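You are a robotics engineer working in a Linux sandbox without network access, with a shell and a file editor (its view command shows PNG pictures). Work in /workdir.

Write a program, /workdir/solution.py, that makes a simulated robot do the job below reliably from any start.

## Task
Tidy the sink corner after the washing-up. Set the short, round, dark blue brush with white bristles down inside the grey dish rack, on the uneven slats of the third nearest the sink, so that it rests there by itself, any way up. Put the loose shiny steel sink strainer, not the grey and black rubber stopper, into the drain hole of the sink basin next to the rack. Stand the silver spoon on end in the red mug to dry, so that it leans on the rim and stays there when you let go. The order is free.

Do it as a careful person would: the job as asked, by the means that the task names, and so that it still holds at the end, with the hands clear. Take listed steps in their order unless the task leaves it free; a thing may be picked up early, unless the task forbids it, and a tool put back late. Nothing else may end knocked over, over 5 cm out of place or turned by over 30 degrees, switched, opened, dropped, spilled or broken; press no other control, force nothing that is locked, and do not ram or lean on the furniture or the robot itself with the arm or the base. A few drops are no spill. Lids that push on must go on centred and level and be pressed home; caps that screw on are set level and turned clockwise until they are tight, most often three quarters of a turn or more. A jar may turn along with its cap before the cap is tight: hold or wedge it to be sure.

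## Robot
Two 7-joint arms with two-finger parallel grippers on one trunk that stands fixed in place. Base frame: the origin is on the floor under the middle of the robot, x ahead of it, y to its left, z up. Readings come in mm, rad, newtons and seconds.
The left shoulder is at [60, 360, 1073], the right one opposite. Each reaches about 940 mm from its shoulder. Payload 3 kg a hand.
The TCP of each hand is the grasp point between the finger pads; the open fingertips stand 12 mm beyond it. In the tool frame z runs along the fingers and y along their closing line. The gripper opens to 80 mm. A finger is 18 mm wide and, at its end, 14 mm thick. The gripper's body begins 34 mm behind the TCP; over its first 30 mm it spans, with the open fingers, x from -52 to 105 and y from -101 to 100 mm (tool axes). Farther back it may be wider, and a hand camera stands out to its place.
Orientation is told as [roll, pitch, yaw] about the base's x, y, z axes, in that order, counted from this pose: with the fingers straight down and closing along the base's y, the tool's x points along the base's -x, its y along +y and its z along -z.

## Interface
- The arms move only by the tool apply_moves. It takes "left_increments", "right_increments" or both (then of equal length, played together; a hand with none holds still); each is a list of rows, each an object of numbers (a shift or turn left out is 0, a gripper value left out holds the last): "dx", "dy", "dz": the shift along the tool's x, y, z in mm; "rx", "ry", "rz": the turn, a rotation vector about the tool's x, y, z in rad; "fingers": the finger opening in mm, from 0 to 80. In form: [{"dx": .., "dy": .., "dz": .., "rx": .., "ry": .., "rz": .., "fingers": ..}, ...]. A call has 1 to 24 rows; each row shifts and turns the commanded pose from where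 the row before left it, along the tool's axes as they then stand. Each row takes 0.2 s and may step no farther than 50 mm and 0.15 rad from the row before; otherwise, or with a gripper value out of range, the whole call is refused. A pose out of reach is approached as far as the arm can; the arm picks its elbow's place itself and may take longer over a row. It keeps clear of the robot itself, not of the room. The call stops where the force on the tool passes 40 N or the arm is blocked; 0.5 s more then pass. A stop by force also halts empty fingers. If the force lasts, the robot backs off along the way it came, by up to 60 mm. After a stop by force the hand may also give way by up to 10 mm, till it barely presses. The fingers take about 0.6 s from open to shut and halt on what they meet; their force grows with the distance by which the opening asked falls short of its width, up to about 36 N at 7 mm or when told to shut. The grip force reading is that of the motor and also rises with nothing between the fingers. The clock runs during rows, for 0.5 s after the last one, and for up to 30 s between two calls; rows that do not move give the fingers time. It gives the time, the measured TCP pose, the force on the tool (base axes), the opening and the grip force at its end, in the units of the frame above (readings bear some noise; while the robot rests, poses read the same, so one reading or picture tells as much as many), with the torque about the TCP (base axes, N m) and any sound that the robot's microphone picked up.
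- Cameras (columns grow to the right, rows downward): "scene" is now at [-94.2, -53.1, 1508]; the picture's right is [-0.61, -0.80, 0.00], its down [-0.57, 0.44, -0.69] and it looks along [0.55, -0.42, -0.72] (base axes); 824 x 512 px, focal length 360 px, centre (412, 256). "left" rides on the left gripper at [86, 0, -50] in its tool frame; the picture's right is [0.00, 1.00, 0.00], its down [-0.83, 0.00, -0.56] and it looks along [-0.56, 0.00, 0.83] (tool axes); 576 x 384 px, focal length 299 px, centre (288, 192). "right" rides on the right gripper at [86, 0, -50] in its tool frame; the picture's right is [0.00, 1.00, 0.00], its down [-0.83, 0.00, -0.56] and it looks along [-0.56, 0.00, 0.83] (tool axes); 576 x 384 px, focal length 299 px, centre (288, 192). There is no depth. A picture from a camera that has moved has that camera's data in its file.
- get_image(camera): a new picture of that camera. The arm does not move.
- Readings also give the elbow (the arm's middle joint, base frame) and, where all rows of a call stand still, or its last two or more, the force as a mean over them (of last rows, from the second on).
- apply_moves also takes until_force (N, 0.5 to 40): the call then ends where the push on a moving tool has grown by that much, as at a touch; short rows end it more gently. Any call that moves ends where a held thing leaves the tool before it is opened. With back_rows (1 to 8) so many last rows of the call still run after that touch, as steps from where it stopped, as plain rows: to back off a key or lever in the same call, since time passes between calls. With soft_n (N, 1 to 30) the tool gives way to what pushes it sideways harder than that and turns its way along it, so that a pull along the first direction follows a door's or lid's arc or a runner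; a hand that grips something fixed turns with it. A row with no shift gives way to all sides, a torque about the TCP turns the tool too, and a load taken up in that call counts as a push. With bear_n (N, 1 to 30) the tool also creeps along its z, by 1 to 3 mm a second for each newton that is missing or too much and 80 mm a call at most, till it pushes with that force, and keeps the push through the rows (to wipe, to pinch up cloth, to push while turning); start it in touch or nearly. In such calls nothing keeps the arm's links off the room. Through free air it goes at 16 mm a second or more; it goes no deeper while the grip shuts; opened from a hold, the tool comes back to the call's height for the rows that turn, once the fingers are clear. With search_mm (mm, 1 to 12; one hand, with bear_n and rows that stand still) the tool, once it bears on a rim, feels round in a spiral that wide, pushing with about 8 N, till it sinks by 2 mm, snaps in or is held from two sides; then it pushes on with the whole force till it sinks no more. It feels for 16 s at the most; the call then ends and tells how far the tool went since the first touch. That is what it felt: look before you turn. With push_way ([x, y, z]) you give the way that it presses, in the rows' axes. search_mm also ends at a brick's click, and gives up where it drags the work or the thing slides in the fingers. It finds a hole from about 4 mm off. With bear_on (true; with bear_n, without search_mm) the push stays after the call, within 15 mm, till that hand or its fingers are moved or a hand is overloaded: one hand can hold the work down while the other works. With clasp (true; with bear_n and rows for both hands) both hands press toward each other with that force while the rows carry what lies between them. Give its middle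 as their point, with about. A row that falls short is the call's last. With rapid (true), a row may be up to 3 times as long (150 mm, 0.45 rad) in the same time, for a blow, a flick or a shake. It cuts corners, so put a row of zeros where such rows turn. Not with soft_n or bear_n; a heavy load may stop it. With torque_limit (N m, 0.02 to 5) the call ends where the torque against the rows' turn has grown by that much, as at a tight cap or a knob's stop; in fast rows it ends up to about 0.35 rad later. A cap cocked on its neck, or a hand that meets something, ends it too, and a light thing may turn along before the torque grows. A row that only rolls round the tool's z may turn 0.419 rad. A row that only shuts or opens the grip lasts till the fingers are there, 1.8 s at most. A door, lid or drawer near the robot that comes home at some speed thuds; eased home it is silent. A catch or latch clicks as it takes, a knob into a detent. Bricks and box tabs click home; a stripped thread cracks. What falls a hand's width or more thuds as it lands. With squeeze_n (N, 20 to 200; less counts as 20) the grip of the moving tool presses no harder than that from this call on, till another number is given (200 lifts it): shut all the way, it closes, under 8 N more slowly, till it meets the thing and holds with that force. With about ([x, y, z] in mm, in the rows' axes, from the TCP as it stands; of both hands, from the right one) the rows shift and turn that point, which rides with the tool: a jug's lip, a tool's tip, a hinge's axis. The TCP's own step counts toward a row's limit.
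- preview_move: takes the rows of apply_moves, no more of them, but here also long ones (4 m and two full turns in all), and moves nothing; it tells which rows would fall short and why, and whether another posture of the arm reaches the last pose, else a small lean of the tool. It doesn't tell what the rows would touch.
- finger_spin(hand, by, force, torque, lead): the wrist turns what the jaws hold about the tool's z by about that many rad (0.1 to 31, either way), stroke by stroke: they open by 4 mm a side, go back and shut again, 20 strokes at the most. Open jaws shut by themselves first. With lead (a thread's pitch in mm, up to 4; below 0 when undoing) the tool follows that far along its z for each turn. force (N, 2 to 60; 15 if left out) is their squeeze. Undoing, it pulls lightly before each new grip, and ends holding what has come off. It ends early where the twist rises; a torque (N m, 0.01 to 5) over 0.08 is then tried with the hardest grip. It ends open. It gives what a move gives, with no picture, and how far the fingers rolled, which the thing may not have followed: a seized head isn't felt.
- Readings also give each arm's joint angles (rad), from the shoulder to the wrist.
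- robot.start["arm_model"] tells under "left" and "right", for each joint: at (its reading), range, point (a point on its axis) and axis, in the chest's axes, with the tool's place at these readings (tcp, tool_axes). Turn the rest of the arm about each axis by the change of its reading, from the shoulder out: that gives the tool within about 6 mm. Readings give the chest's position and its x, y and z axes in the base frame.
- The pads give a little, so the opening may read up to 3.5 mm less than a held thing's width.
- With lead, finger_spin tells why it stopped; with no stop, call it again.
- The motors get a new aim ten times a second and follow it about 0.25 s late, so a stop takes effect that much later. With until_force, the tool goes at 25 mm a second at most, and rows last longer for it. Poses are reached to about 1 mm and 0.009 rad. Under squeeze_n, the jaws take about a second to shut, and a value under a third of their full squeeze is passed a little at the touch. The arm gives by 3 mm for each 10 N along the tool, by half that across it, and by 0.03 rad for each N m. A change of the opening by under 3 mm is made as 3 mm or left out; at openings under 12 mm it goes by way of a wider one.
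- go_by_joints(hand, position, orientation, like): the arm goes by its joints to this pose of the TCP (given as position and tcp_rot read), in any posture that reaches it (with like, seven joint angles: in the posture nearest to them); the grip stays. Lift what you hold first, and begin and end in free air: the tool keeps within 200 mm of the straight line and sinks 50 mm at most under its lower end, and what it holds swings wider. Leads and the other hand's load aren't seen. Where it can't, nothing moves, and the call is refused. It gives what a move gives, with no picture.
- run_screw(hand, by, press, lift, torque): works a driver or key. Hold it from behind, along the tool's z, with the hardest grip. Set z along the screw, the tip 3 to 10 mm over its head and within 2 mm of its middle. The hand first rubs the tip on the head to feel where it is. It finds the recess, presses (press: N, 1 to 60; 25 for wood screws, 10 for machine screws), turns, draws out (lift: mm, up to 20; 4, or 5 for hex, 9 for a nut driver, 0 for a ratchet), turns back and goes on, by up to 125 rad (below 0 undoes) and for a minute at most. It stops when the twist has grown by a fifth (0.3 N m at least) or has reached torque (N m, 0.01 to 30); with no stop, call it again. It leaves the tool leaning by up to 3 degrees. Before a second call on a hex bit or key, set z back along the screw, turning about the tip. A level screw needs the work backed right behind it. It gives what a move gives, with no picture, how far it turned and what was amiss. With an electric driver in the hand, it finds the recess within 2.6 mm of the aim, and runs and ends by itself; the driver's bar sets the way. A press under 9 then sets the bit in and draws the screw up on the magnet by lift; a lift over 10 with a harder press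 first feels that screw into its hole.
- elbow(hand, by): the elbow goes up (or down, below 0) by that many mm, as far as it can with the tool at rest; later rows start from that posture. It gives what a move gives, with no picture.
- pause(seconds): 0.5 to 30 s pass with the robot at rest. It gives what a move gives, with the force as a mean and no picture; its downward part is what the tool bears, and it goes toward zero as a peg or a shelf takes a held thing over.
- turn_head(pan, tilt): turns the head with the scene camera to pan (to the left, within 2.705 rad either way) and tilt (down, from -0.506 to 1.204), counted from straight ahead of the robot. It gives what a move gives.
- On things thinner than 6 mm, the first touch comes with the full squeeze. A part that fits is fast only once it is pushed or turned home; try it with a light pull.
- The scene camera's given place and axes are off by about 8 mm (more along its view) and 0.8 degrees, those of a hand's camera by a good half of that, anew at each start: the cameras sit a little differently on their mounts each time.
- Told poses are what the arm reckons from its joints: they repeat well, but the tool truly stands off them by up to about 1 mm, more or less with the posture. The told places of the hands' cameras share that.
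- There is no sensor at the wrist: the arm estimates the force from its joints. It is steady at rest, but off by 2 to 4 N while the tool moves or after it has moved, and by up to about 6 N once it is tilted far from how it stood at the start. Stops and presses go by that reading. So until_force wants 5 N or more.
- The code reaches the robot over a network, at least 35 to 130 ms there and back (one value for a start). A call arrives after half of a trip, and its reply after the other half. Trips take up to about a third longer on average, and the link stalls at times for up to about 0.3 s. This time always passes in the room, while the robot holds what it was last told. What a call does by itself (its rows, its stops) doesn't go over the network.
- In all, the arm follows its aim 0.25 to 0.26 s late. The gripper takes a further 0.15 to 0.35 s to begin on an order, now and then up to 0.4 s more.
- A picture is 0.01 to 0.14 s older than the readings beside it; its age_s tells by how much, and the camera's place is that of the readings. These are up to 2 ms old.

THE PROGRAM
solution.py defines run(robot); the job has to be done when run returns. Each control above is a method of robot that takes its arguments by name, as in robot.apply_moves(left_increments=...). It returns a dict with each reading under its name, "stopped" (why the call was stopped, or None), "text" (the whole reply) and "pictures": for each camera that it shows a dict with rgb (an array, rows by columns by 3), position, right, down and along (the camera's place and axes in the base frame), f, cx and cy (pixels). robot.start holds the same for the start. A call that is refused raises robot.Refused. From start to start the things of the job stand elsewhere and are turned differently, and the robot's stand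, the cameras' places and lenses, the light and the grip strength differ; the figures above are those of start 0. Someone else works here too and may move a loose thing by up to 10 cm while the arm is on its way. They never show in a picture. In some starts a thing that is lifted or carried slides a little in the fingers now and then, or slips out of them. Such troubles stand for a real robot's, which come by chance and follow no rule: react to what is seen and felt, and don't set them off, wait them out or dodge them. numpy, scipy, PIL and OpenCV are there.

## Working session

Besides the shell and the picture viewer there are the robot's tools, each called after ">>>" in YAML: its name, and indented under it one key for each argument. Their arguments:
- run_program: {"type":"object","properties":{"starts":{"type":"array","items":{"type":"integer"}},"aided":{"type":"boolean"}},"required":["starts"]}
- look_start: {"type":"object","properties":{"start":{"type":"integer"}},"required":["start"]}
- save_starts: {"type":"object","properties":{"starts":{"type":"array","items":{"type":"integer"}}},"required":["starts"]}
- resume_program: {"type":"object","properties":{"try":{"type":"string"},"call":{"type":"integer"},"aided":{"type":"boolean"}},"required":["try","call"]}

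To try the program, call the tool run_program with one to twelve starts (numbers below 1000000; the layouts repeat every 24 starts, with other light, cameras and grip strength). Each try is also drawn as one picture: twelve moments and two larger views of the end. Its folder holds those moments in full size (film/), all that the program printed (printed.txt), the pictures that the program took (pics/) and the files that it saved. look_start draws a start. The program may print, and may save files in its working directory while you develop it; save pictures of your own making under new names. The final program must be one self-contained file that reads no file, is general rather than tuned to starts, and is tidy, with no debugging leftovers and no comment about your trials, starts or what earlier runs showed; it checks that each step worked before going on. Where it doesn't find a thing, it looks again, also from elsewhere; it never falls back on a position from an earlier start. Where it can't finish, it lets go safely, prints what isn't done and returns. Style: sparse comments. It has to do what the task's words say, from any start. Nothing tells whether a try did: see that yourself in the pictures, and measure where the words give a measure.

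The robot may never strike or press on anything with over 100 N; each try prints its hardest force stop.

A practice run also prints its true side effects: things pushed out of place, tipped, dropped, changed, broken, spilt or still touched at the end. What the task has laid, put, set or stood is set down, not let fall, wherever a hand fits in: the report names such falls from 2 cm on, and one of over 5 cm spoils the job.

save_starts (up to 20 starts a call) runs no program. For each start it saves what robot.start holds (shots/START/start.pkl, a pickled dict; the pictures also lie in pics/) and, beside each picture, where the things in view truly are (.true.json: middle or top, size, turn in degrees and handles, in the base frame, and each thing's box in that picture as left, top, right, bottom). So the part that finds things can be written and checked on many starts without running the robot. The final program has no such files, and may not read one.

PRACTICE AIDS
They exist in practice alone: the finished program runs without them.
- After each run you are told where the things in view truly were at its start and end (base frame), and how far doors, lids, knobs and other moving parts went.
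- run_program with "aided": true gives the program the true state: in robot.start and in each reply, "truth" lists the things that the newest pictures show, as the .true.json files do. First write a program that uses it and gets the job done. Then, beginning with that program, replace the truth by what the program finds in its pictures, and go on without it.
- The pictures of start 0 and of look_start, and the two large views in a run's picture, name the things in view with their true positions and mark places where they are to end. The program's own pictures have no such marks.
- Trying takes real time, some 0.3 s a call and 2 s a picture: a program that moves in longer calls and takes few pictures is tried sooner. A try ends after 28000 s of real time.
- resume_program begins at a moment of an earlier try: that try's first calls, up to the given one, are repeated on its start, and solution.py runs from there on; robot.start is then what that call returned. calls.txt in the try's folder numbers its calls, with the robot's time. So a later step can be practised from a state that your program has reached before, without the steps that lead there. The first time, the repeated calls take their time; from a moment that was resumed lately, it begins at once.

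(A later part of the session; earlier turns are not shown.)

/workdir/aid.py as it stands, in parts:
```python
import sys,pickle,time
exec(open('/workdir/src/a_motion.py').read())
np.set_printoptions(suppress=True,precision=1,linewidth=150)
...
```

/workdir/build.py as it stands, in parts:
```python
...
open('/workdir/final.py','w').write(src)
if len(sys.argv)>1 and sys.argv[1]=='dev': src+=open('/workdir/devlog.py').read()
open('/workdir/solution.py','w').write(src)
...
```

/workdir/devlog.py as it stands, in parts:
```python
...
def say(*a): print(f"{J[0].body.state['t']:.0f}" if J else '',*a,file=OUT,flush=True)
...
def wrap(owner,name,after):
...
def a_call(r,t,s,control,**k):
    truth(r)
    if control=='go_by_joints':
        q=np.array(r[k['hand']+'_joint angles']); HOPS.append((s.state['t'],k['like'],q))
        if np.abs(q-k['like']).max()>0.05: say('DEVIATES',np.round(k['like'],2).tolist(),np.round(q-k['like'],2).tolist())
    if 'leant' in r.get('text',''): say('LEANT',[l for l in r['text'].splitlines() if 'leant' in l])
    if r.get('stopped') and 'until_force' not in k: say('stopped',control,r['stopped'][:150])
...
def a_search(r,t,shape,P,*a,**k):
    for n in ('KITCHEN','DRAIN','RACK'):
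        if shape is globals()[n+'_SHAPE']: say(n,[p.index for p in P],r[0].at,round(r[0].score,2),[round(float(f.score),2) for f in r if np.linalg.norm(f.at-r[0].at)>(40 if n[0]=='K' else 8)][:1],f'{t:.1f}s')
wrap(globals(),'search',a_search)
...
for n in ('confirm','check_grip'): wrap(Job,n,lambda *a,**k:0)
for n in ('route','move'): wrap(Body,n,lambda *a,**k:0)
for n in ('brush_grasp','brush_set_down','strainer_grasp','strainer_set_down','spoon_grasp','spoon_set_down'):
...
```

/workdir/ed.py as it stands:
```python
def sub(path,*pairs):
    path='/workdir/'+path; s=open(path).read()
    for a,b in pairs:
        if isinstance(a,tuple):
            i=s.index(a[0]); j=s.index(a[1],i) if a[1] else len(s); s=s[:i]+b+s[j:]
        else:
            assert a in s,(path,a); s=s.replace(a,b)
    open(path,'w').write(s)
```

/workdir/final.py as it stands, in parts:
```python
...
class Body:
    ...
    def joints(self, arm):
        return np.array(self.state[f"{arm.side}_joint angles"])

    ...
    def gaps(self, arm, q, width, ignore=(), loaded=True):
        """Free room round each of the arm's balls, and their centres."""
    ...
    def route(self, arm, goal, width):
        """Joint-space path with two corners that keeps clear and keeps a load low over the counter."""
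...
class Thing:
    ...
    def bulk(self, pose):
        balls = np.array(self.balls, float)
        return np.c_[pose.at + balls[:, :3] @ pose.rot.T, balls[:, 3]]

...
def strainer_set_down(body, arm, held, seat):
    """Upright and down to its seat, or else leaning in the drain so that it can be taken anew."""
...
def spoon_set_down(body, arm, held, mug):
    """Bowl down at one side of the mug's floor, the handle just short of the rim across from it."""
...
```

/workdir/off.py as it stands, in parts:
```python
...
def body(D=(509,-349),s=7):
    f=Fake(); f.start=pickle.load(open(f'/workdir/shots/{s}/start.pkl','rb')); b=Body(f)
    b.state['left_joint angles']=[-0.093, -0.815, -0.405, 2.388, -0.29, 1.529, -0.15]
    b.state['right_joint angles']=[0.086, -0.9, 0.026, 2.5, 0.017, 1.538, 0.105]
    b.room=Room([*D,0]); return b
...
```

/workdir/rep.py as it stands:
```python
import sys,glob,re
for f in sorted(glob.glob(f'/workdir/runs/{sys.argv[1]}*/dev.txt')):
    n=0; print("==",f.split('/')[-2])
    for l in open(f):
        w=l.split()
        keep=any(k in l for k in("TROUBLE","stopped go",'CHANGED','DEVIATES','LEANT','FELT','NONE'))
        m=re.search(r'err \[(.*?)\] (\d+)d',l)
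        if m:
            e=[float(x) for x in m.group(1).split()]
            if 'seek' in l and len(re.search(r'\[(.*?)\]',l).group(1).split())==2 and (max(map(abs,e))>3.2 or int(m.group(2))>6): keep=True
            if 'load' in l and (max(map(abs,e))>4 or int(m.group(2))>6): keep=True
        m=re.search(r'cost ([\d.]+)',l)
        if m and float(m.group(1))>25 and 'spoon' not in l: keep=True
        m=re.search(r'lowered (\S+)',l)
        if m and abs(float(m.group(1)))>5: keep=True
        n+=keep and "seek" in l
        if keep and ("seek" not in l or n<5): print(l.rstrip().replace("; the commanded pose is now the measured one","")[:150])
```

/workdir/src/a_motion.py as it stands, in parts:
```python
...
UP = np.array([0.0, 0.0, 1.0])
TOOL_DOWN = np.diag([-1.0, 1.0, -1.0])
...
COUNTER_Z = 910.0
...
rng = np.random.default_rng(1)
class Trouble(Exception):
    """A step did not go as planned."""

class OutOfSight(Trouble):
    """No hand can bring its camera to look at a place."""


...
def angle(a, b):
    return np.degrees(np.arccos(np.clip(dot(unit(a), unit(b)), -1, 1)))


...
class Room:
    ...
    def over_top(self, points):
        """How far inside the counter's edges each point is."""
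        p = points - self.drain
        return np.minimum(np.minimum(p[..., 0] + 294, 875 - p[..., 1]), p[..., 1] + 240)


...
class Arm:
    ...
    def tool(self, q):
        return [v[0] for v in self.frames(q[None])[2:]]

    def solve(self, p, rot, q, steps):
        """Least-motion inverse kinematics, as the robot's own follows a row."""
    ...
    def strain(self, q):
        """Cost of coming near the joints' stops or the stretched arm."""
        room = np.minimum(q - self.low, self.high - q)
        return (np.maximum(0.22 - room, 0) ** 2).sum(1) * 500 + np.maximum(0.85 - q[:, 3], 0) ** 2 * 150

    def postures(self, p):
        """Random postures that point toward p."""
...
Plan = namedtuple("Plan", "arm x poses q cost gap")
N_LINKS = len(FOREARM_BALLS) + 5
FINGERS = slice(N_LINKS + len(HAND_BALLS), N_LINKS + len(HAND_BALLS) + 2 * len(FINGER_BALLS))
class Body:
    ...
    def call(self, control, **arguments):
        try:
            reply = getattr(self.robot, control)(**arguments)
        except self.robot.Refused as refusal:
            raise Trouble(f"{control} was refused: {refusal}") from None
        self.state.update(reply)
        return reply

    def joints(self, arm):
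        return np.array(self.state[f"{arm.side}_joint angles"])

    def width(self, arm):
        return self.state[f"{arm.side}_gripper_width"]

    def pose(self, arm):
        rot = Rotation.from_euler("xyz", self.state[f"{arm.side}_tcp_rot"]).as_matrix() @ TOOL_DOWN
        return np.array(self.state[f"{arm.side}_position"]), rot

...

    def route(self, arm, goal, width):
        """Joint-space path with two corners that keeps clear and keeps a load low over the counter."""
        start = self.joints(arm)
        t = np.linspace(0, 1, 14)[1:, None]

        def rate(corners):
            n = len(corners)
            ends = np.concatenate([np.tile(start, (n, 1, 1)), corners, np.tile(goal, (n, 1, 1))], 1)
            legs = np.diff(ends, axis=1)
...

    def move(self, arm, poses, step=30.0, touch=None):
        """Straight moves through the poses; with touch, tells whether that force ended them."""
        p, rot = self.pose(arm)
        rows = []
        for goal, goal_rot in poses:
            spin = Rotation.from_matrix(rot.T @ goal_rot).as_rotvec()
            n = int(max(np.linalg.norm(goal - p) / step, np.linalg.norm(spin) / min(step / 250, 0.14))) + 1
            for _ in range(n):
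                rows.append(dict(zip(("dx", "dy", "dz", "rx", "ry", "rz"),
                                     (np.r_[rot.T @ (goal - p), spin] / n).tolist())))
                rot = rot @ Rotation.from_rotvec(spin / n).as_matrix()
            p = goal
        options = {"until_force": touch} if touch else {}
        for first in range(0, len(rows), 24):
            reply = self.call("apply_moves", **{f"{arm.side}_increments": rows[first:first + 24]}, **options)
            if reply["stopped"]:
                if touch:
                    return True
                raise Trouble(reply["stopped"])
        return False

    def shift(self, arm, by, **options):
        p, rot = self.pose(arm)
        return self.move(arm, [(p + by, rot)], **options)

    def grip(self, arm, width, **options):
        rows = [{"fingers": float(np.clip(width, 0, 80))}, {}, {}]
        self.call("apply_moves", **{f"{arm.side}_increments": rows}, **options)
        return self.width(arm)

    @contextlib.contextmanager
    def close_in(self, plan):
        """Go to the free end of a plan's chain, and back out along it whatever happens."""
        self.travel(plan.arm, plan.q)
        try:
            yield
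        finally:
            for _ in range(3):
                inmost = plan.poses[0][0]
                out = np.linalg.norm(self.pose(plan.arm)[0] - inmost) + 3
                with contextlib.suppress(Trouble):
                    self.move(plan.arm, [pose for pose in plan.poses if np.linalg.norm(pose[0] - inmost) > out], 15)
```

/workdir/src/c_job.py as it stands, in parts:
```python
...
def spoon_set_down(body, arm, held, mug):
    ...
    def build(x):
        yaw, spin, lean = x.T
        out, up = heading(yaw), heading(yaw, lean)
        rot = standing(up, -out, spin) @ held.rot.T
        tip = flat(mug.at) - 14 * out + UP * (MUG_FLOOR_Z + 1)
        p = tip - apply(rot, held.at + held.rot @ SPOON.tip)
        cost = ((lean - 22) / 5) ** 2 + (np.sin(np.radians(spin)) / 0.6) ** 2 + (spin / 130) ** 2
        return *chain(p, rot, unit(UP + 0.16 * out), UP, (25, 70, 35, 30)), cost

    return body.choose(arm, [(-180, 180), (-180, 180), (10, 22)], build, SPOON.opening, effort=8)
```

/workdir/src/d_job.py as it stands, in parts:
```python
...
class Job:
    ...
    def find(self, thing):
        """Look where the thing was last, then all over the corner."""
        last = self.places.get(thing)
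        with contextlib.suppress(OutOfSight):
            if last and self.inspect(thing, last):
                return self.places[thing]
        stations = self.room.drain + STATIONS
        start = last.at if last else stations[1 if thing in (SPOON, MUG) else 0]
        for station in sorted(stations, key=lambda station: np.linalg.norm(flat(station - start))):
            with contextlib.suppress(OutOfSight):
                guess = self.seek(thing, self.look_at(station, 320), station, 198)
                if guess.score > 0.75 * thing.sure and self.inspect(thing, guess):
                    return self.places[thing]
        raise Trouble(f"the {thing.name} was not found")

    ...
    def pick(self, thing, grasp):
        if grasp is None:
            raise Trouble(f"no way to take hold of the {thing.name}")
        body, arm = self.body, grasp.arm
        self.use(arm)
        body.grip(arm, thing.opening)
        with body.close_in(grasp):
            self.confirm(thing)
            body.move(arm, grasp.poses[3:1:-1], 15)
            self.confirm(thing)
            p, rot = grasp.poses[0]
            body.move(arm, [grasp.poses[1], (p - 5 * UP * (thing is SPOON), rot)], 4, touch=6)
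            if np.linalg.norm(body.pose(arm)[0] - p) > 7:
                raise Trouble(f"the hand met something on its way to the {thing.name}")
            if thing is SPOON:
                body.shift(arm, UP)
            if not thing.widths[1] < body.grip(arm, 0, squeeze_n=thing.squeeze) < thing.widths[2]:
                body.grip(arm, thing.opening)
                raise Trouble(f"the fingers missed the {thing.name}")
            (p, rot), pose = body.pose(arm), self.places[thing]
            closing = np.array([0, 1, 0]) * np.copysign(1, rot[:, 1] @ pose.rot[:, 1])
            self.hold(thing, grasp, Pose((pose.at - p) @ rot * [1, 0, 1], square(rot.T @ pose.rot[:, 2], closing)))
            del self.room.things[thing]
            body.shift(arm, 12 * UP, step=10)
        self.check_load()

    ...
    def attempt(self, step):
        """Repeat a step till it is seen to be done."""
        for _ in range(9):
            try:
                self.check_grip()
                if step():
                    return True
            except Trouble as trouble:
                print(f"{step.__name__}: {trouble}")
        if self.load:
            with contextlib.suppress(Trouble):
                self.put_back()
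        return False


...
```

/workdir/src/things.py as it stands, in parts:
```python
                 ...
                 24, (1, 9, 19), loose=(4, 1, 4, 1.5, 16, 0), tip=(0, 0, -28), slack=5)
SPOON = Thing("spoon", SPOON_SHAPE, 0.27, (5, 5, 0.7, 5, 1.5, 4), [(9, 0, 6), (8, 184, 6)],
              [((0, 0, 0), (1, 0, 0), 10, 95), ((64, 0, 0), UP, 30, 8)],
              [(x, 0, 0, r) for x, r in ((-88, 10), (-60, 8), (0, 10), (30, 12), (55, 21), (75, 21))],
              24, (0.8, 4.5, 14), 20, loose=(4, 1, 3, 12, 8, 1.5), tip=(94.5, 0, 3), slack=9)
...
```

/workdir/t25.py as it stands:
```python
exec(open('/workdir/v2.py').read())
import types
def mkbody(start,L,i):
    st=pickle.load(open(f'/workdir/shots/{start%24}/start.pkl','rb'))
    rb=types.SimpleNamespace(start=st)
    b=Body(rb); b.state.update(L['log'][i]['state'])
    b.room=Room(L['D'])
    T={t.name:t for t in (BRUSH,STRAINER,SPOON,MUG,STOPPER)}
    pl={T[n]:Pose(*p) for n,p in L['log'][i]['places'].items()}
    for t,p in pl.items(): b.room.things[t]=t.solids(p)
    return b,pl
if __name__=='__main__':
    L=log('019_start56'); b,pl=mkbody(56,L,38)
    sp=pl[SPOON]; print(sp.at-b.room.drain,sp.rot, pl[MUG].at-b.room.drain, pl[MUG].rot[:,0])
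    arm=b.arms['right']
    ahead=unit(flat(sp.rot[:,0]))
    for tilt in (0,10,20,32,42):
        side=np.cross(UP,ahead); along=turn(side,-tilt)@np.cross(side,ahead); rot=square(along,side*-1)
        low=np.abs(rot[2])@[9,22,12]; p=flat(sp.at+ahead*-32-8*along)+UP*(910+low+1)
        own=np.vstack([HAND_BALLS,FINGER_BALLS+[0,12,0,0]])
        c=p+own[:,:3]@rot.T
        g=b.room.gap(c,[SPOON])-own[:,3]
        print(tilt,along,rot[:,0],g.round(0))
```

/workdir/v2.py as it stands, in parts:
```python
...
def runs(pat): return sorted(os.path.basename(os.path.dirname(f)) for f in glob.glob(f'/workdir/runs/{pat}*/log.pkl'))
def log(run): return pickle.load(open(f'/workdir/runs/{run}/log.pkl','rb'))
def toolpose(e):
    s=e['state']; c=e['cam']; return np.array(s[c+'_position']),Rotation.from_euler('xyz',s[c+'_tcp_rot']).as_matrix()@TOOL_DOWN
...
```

>>> resume_program:
  try: "019_start53"
  call: 77

```text
start 53: the program ran to its end; ended at 120 s after 2 calls; force stops 0; side effects: strainer is still touched; picture: runs/028_start53/film.png
truly, at the start (base frame, mm): palm brush middle [867.0, -301.0, 958.0], turned -6.0 degrees; dish rack top [719.0, 14.0, 941.0], turned -90.0 degrees; basket strainer middle [871.0, -395.0, 951.0], turned -89.0 degrees; basket drain hole top [609.0, -349.0, 728.0], turned -90.0 degrees; spoon middle [400.0, 268.0, 919.0], turned -168.0 degrees; pull-down spray head middle [686.0, -369.0, 1147.0], slid to -0.0 (shut 0.0, open 75.0); dish rack middle [739.0, 115.0, 979.0], turned -90.0 degrees; mug middle [386.0, 45.0, 957.0], turned 66.0 degrees; rack cutlery cup middle [912.0, -8.0, 969.0], turned -90.0 degrees; brush soap button middle [872.0, -254.0, 957.0], slid to -0.0 (shut 0.0, open 6.0); disposer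 stopper middle [842.0, -176.0, 930.0], turned -90.0 degrees; tea towel middle [531.0, 425.0, 913.0], its own corners [[405.0, 515.0, 911.0], [403.0, 509.0, 913.0], [413.0, 510.0, 914.0], [414.0, 513.0, 916.0]], 26% lying open
truly, at the end (base frame, mm): palm brush middle [709.0, 13.0, 971.0], turned 2.0 degrees; dish rack top [719.0, 14.0, 941.0], turned -90.0 degrees; basket strainer middle [609.0, -373.0, 870.0], turned 49.0 degrees; basket drain hole top [609.0, -349.0, 728.0], turned -90.0 degrees; spoon middle [400.0, 268.0, 919.0], turned -168.0 degrees; pull-down spray head middle [686.0, -369.0, 1147.0], slid to -0.0 (shut 0.0, open 75.0); ribbed drip mat middle [831.0, -552.0, 923.0], turned -90.0 degrees; disposer stopper middle [842.0, -176.0, 930.0], turned -90.0 degrees; tap spout middle [791.0, -471.0, 1252.0], turned to -45.1 degrees (shut -45.0, open 48.0); tea towel middle [531.0, 425.0, 913.0], its own corners [[405.0, 515.0, 911.0], [403.0, 509.0, 913.0], [413.0, 510.0, 914.0], [414.0, 513.0, 916.0]], 26% lying open; brush soap button middle [707.0, 61.0, 971.0], slid to -0.0 (shut 0.0, open 6.0)
truly, parts that move: pull-down spray head slides from 0 (shut) to 75 (open) mm: -0 at the start, -0 to -0 on the way, -0 at the end; brush soap button slides from 0 (shut) to 6 (open) mm: -0 at the start, -0 to -0 on the way, -0 at the end; left sink cupboard door turns from 0 (shut) to 108 (open) degrees: 0 at the start, 0 to 0 on the way, 0 at the end; tap lever turns from 0 (shut) to 42 (open) degrees: -0 at the start, -0 to -0 on the way, -0 at the end; tap heat knob turns from 0 (shut) to 90 (open) degrees: -0 at the start, -0 to -0 on the way, -0 at the end; tap spout turns from -45 (shut) to 48 (open) degrees: -45.1 at the start, -45.1 to -45.1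 on the way, -45.1 at the end
[-0.75, 0.76, 0.8, 1.96, 0.03, 1.3, -1.57] [-0.742, 0.759, 0.792, 1.953, 0.037, 1.307, -1.567] None 119.0
[-1.16, 0.89, 1.16, 1.95, -0.38, 1.17, -1.98] [-1.148, 0.874, 1.147, 1.948, -0.358, 1.169, -1.991] None 120.4
```

```bash
cd /workdir && ls -a runs/019_start53 runs/026_start53; cat > t29.py <<'EOF'
exec(open('/workdir/t25.py').read().split("if __name__")[0])
L=log('019_start53'); b,pl=mkbody(53,L,22); arm=b.arms['right']; b.room.things.pop(STRAINER,None)
held=Pose(*L['log'][22]['load'][1]); arm.load=STRAINER.bulk(held)
worst=[]
for k in range(60):
    plan=strainer_set_down(b,arm,held,False)
    try: way=[b.joints(arm)]+b.route(arm,plan.q,14)
    except Trouble as e: worst.append(None); continue
    q=np.vstack([np.linspace(a,c,100) for a,c in zip(way,way[1:])])
    g,c=b.gaps(arm,q,14); worst.append(int(g.min()))
    if g.min()<0: print(np.round(way,2).tolist(),g.min(1).argmin())
print(worst)
EOF
python t29.py
```

```text
runs/019_start53:
.
..
calls.txt
dev.txt
film
film.png
log.pkl
pics
printed.txt
solution.py

runs/026_start53:
.
..
calls.txt
film
film.png
printed.txt
solution.py
[21, 20, 12, None, 22, 23, 3, 17, 23, 23, 5, 10, 18, 14, 25, 11, 24, 2, 22, 18, 22, 18, 22, 5, 20, 3, 22, 15, None, 24, 17, 5, 13, 23, 15, 11, 22, 26, 15, 25, 5, 26, 3, 19, 25, 8, 23, 13, 25, 13, 16, 16, 21, 19, 26, 24, 10, None, 14, 14]
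```

```bash
cd /workdir && cp -r src src_019 && python - <<'EOF'
from ed import sub
sub('src/a_motion.py',(("    def route(self, arm, goal, width):","    def move(self, arm, poses"),'''    def hazard(self, arm, q):
        """How badly each posture crowds the room or lifts a load high or near the edge; also its least gap."""
        gaps, centres = self.gaps(arm, q, self.width(arm))
        cost = (np.maximum(38 - gaps, 0) ** 2).sum(1) / 100 + np.maximum(15 - gaps, 0).sum(1) * 3 + arm.strain(q)
        if len(arm.load):
            load = centres[:, FINGERS.stop:]
            cost += np.maximum((load[..., 2] - arm.load[:, 3]).min(1) - COUNTER_Z - 30, 0) / 15
            cost += (np.maximum(130 - self.room.over_top(load), 0) ** 2).mean(1) / 1000
        return cost, gaps.min(1)

    def route(self, arm, goal):
        """A smooth, short and safe path through the joints' space, and the least gap at each of its postures."""
        t, orders = np.linspace(0, 1, 41)[:, None], np.arange(1, 7)
        straight = self.joints(arm) * (1 - t) + goal * t
        waves = np.sin(np.pi * t * orders) / orders
        nudges = np.vstack([np.zeros(7), 0.004 * np.eye(7)])

        def rate(bends):
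            path = straight + waves @ bends.reshape(-1, 7)
            probes = (path[1:] + path[:-1])[:, None] / 2 + nudges
            hazard = self.hazard(arm, probes.reshape(-1, 7))[0].reshape(-1, 8)
            steps = np.diff(path, axis=0) * JOINT_SWEEP
            length, here = np.linalg.norm(steps, axis=1, keepdims=True) + 1e-6, hazard[:, :1]
            slope = (waves[1:] + waves[:-1]).T @ ((hazard[:, 1:] - here) / 0.008 * length)
            slope += np.diff(waves, axis=0).T @ (steps * JOINT_SWEEP * (here / length + 80))
            return (here * length + 40 * length ** 2).sum(), slope.ravel()

        gap = self.hazard(arm, straight)[1]
        wanted = min(20, gap[0] - 4, gap[-1] - 4)
        best = (np.inf, straight, gap)
        if gap.min() > wanted + 15 and not len(arm.load):
            return straight, gap
        for trial, wide in enumerate(np.linspace(0, 1.2, 12)):
            pool = rng.normal(size=(40, 6, 7)) * wide * rng.random((40, 1, 1)) / orders[:, None] ** 2
            rough = self.hazard(arm, (straight + waves @ pool)[:, ::2].reshape(-1, 7))[0].reshape(40, -1).sum(1)
            found = minimize(rate, pool[rough.argmin()].ravel(), jac=True, method="L-BFGS-B", options={"maxfun": 45})
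            path = np.clip(straight + waves @ found.x.reshape(-1, 7), arm.low, arm.high)
            if found.fun < best[0]:
                best = found.fun, path, self.hazard(arm, path)[1]
            if best[2].min() > wanted and (trial > 2 or not len(arm.load)):
                break
        if best[2].min() < min(5, wanted):
            raise Trouble(f"no clear way for the {arm.side} arm")
        return best[1:]

    def hop(self, arm, q):
        p, rot = arm.tool(q)
        rpy = Rotation.from_matrix(rot @ TOOL_DOWN).as_euler("xyz")
        return self.call("go_by_joints", hand=arm.side, position=p.tolist(), orientation=rpy.tolist(),
                         like=q.tolist())["stopped"]

    def travel(self, arm, goal):
        """Go to a posture through free air, in hops that are short where room is scarce."""
        path, gap = self.route(arm, goal)
        stride = np.sqrt(np.clip(gap[1:], 8, 110) / 220)
        run = np.r_[0, np.cumsum(np.linalg.norm(np.diff(path, axis=0) * JOINT_SWEEP, axis=1) / stride)]
        for mark in np.linspace(0, run[-1], int(run[-1]) + 2)[1:]:
            before = self.joints(arm)
            stopped = self.hop(arm, np.array([np.interp(mark, run, joint) for joint in path.T]))
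            if stopped:
                if not len(arm.load) or self.width(arm) > 1:
                    self.hop(arm, before)
                raise Trouble(stopped)

'''),("N_LINKS = len","JOINT_SWEEP = np.array([1, 1, 1, 1, 0.6, 0.6, 0.4])\nN_LINKS = len"))
EOF
cat > t30.py <<'EOF'
exec(open('/workdir/t25.py').read().split("if __name__")[0])
def report(tag,b,arm,goal):
    t=time.time()
    try: path,gap=b.route(arm,goal)
    except Trouble as e: print(tag,e); return
    t=time.time()-t
    stride = np.sqrt(np.clip(gap[1:], 8, 110) / 220)
    run = np.r_[0, np.cumsum(np.linalg.norm(np.diff(path, axis=0) * JOINT_SWEEP, axis=1) / stride)]
    way=[np.array([np.interp(m, run, j) for j in path.T]) for m in np.linspace(0, run[-1], int(run[-1]) + 2)]
    q=np.vstack([np.linspace(a,c,20) for a,c in zip(way,way[1:])]); g,c=b.gaps(arm,q,b.width(arm))
    low=(c[:,FINGERS.stop:,2]-arm.load[:,3]).min(1)-910 if len(arm.load) else np.zeros(len(q))
    mid=c[:,FINGERS.stop:].mean(1) if len(arm.load) else c[:,-1]; s=np.r_[0,np.cumsum(np.linalg.norm(np.diff(mid,axis=0),axis=1))]
    print(tag,'hops',len(way)-1,'gap',int(gap[0]),int(gap[-1]),'min',int(gap.min()),int(g.min()),'len',int(s[-1]),'low',np.interp(np.linspace(0,s[-1],7),s,low).astype(int),'edge',int(b.room.over_top(mid).min()),f'{t:.1f}s')
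if __name__=='__main__':
  for run in runs('019'):
    L=log(run); st=int(run.split('start')[1])
    for i,e in enumerate(L['log']):
        if 'pick check_load' in e['tag']:
            b,pl=mkbody(st,L,i); arm=b.arms[e['cam']]; th={'spoon':SPOON,'strainer':STRAINER}[e['load'][0]]; b.room.things.pop(th,None)
            held=Pose(*e['load'][1]); arm.load=th.bulk(held)
            if th is SPOON:
                p,R=toolpose(e); q=b.joints(arm)
                for k in range(4): q=arm.solve((p-UP*15*(k+1))[None],R[None],q[None],5)[0][0]
                b.state[arm.side+'_joint angles']=q
            plan=spoon_set_down(b,arm,held,pl[MUG]) if th is SPOON else strainer_set_down(b,arm,held,angle(held.rot[:,2],-UP)<25)
            if plan: report(run[4:]+' '+th.name,b,arm,plan.q)
EOF
python t30.py
```

```text
start49 strainer hops 6 gap 25 25 min 25 20 len 474 low [ 87  63  46  24   3 -47 -70] edge 193 1.2s
start49 strainer hops 2 gap 41 25 min 25 22 len 65 low [-103 -105 -107 -109 -107 -100  -94] edge 241 1.3s
start49 spoon hops 4 gap 37 44 min 30 27 len 263 low [ 37  33  43  76 109 123 138] edge 77 1.3s
start52 strainer hops 6 gap 29 26 min 26 14 len 535 low [ 77  52  33 -21 -33 -71 -77] edge 204 1.1s
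start52 strainer hops 2 gap 25 25 min 25 25 len 52 low [-112 -115 -116 -115 -112 -106  -98] edge 243 1.9s
start52 spoon hops 3 gap 13 42 min 13 7 len 344 low [ 38  35  33  49  76 105 138] edge 28 1.3s
start53 strainer hops 7 gap 26 26 min 26 15 len 610 low [  69   58   22  -24  -81 -122  -81] edge 174 1.1s
start53 strainer hops 2 gap 21 25 min 21 21 len 62 low [-131 -126 -120 -114 -108 -104  -99] edge 234 1.4s
start53 spoon hops 3 gap 13 41 min 13 7 len 306 low [ 37  34  38  63  87 113 138] edge 94 1.2s
start54 strainer hops 6 gap 21 25 min 21 14 len 499 low [ 83  61  51  24 -30 -69 -80] edge 210 1.2s
start54 spoon hops 4 gap 36 41 min 32 6 len 344 low [ 36  34  37  45  75 108 138] edge 56 1.2s
start56 strainer hops 6 gap 24 25 min 24 18 len 488 low [ 86  60  43  19   0 -40 -83] edge 207 1.0s
start56 strainer hops 2 gap 23 29 min 23 23 len 38 low [-129 -125 -120 -114 -109 -103  -97] edge 249 1.1s
start56 spoon hops 4 gap 29 43 min 29 22 len 283 low [ 37  39  50  77 103 120 138] edge 79 1.3s
start57 strainer hops 6 gap 26 25 min 25 18 len 412 low [ 78  58  52  32  -5 -49 -79] edge 224 1.2s
start57 strainer hops 1 gap 40 25 min 25 22 len 29 low [-112 -109 -106 -103  -99  -97  -94] edge 255 1.3s
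start57 spoon hops 4 gap 19 42 min 19 -3 len 385 low [ 38  35  38  39  49  91 138] edge 93 1.4s
start58 strainer hops 5 gap 24 25 min 24 14 len 445 low [ 86  63  43  19  12 -28 -74] edge 213 1.1s
start58 strainer hops 2 gap 45 25 min 25 25 len 27 low [-107 -107 -107 -107 -104 -102  -99] edge 269 1.4s
start58 spoon hops 4 gap 26 42 min 26 10 len 327 low [ 38  37  34  56  82 109 138] edge 82 1.5s
start62 strainer hops 5 gap 54 25 min 25 22 len 426 low [ 73  56  54  36   9 -39 -78] edge 243 1.2s
start62 strainer hops 3 gap 25 25 min 25 20 len 72 low [-113 -113 -114 -113 -107 -101  -96] edge 261 1.3s
start62 spoon hops 3 gap 36 42 min 29 11 len 458 low [ 36  33  32  38  70 104 138] edge 51 1.5s
```

```bash
cd /workdir && python - <<'EOF'
from ed import sub
sub('src/a_motion.py',(("    def travel(self, arm, goal):","    def move(self, arm, poses"),'''    def stages(self, arm, goal):
        """The fewest postures of a route with safe hops between them; hops are short where room is scarce."""
        path, gap = self.route(arm, goal)
        last = 0
        for k in range(2, len(path)):
            room = np.minimum(gap[last:k + 1], 110)
            chord = self.hazard(arm, np.linspace(path[last], path[k], len(room)))[1]
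            long = np.linalg.norm((path[k] - path[last]) * JOINT_SWEEP) ** 2 > max(room.min(), 8) / 150
            if long or (chord < np.minimum(0.85 * room - 1, 45)).any():
                last = k - 1
                yield path[last]
        yield goal

    def travel(self, arm, goal):
        """Go to a posture through free air; draw back from anything in the way."""
        for q in list(self.stages(arm, goal)):
            before = self.joints(arm)
            stopped = self.hop(arm, q)
            if stopped:
                if not len(arm.load) or self.width(arm) > 1:
                    self.hop(arm, before)
                raise Trouble(stopped)

'''),("COUNTER_Z - 30, 0) / 15","COUNTER_Z - 30, 0) / 12"),(".mean(1) / 1000",".mean(1) / 500"))
s=open('t30.py').read()
i=s.index("    try: path"); j=s.index("    q=np.vstack")
s=s[:i]+"""    try: way=[b.joints(arm)]+list(b.stages(arm,goal))
    except Trouble as e: print(tag,e); return
    t=time.time()-t
"""+s[j:].replace("int(gap[0]),int(gap[-1]),'min',int(gap.min()),","int(g[0].min()),int(g[-1].min()),'min',").replace("int(b.room.over_top(mid).min())","np.interp(np.linspace(0,s[-1],7),s,b.room.over_top(mid)).astype(int)")
open('t30.py','w').write(s)
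EOF
python t30.py | grep -v "hops [12] "
```

```text
start49 strainer hops 8 gap 25 25 min 25 len 479 low [ 87  59  43  23   5 -50 -70] edge [193 256 303 338 308 267 252] 1.4s
start49 spoon hops 5 gap 37 44 min 27 len 282 low [ 37  33  43  79 115 128 138] edge [ 77 117 141 150 154 150 120] 1.3s
start52 strainer hops 7 gap 29 26 min 26 len 536 low [ 77  51  30 -24 -42 -62 -77] edge [219 271 320 309 224 233 204] 1.3s
start52 strainer hops 3 gap 25 25 min 25 len 69 low [-112 -115 -113 -112 -108 -100  -98] edge [243 249 258 269 279 280 275] 1.2s
start52 spoon hops 4 gap 13 42 min 13 len 353 low [ 38  44  43  66  96 120 138] edge [118 137 139 124 106  73  28] 1.4s
start53 strainer hops 8 gap 26 26 min 26 len 613 low [  69   51   22  -20  -88 -115  -81] edge [246 306 299 268 198 182 204] 1.2s
start53 strainer hops 3 gap 21 25 min 21 len 73 low [-131 -122 -113 -109 -107 -103  -99] edge [234 238 241 249 261 272 275] 1.2s
start53 spoon hops 6 gap 13 41 min 13 len 349 low [ 37  60  54  76 100 121 138] edge [116 133 168 165 149 126  94] 1.4s
start54 strainer hops 8 gap 21 25 min 20 len 511 low [ 83  58  44  26 -37 -78 -80] edge [210 273 322 353 317 284 210] 1.1s
start54 spoon hops 5 gap 36 41 min 27 len 356 low [ 36  32  35  41  87 121 138] edge [ 56 113 158 170 156 143 132] 1.3s
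start56 strainer hops 7 gap 24 25 min 24 len 508 low [ 86  57  40  18   2 -35 -83] edge [208 272 308 336 272 252 207] 1.1s
start56 strainer hops 3 gap 23 29 min 23 len 46 low [-129 -124 -118 -112 -107 -101  -97] edge [249 251 252 252 258 262 260] 1.2s
start56 spoon hops 4 gap 29 43 min 25 len 295 low [ 37  39  53  76 108 124 138] edge [103 120 140 154 160 125  79] 1.2s
start57 strainer hops 8 gap 26 25 min 25 len 458 low [ 78  55  46  21 -36 -83 -79] edge [224 289 336 364 335 286 270] 1.2s
start57 spoon hops 6 gap 19 42 min 19 len 405 low [ 38  34  35  42  63 111 138] edge [118 133 158 162 151 135  93] 1.3s
start58 strainer hops 7 gap 24 25 min 24 len 460 low [ 86  59  38  22   8 -38 -74] edge [213 269 306 335 281 251 266] 1.2s
start58 spoon hops 5 gap 26 42 min 22 len 353 low [ 38  49  45  45  88 120 138] edge [ 82 130 138 142 138 137 131] 1.4s
start62 strainer hops 5 gap 54 25 min 25 len 438 low [ 73  55  47  39   3 -27 -78] edge [243 289 351 392 358 300 274] 1.2s
start62 strainer hops 4 gap 25 25 min 25 len 78 low [-113 -112 -116 -113 -106 -101  -96] edge [261 272 282 291 289 278 268] 1.4s
start62 spoon hops 4 gap 36 42 min 26 len 457 low [ 36  31  30  35  74 114 138] edge [ 51 124 158 162 153 134  91] 1.4s
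```

```bash
cd /workdir && python - <<'EOF'
from ed import sub
sub('src/a_motion.py',(("    @contextlib.contextmanager\n    def close_in",None),'''    @contextlib.contextmanager
    def close_in(self, plan, way_out=None):
        """Go to the free end of a plan's chain; whatever happens, come back out along that many of its poses."""
        self.travel(plan.arm, plan.q)
        try:
            yield
        finally:
            inmost = plan.poses[0][0]
            for _ in range(3):
                out = np.linalg.norm(self.pose(plan.arm)[0] - inmost) + 3
                rest = [pose for pose in plan.poses[:way_out] if np.linalg.norm(pose[0] - inmost) > out]
                with contextlib.suppress(Trouble):
                    self.move(plan.arm, rest, 15)
'''),('''class OutOfSight(Trouble):''','''class NotFound(Trouble):
    """A thing was seen nowhere."""


class OutOfSight(Trouble):'''))
sub('src/d_job.py',("with body.close_in(grasp):\n            self.confirm","with body.close_in(grasp, 3 if thing is SPOON else None):\n            self.confirm"),
 ('raise Trouble(f"the {thing.name} was not found")','raise NotFound(f"the {thing.name} was not found")'),
 ('''        for _ in range(9):
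            try:''','''        patience = 10
        while patience > 0:
            try:'''),
 ('''                    return True
            except Trouble as trouble:
                print(f"{step.__name__}: {trouble}")
''','''                    return True
                patience -= 1
            except Trouble as trouble:
                print(f"{step.__name__}: {trouble}")
                patience -= 5 if isinstance(trouble, NotFound) else 1
'''))
sub('src/things.py',("(5, 5, 0.7, 5, 1.5, 4)","(5, 5, 0.7, 8, 1.5, 4)"))
sub('src/c_job.py',("""(spin / 130) ** 2
""","""(spin / 130) ** 2
        cost += (np.maximum(70 - body.room.over_top(p), 0) / 30) ** 2
"""))
sub('devlog.py',("for n in ('route','move'): wrap(Body,n,lambda *a,**k:0)","""wrap(Body,'move',lambda *a,**k:0)
def a_route(r,t,s,arm,goal):
    if r[1].min()<15 or t>3: say('  ROUTE',r[1][[0,-1]],r[1].min().round(),f'{t:.1f}s')
wrap(Body,'route',a_route)"""),(">0.05: say('DEV",">0.05 and abs(q[1])>.2 or np.abs(q-k['like'])[[1,3,4,5,6]].max()>.06: say('DEV"))
sub('rep.py',("'CHANGED',","'CHANGED','ROUTE',"))
EOF
python build.py dev
```

```text
[] 1611
```

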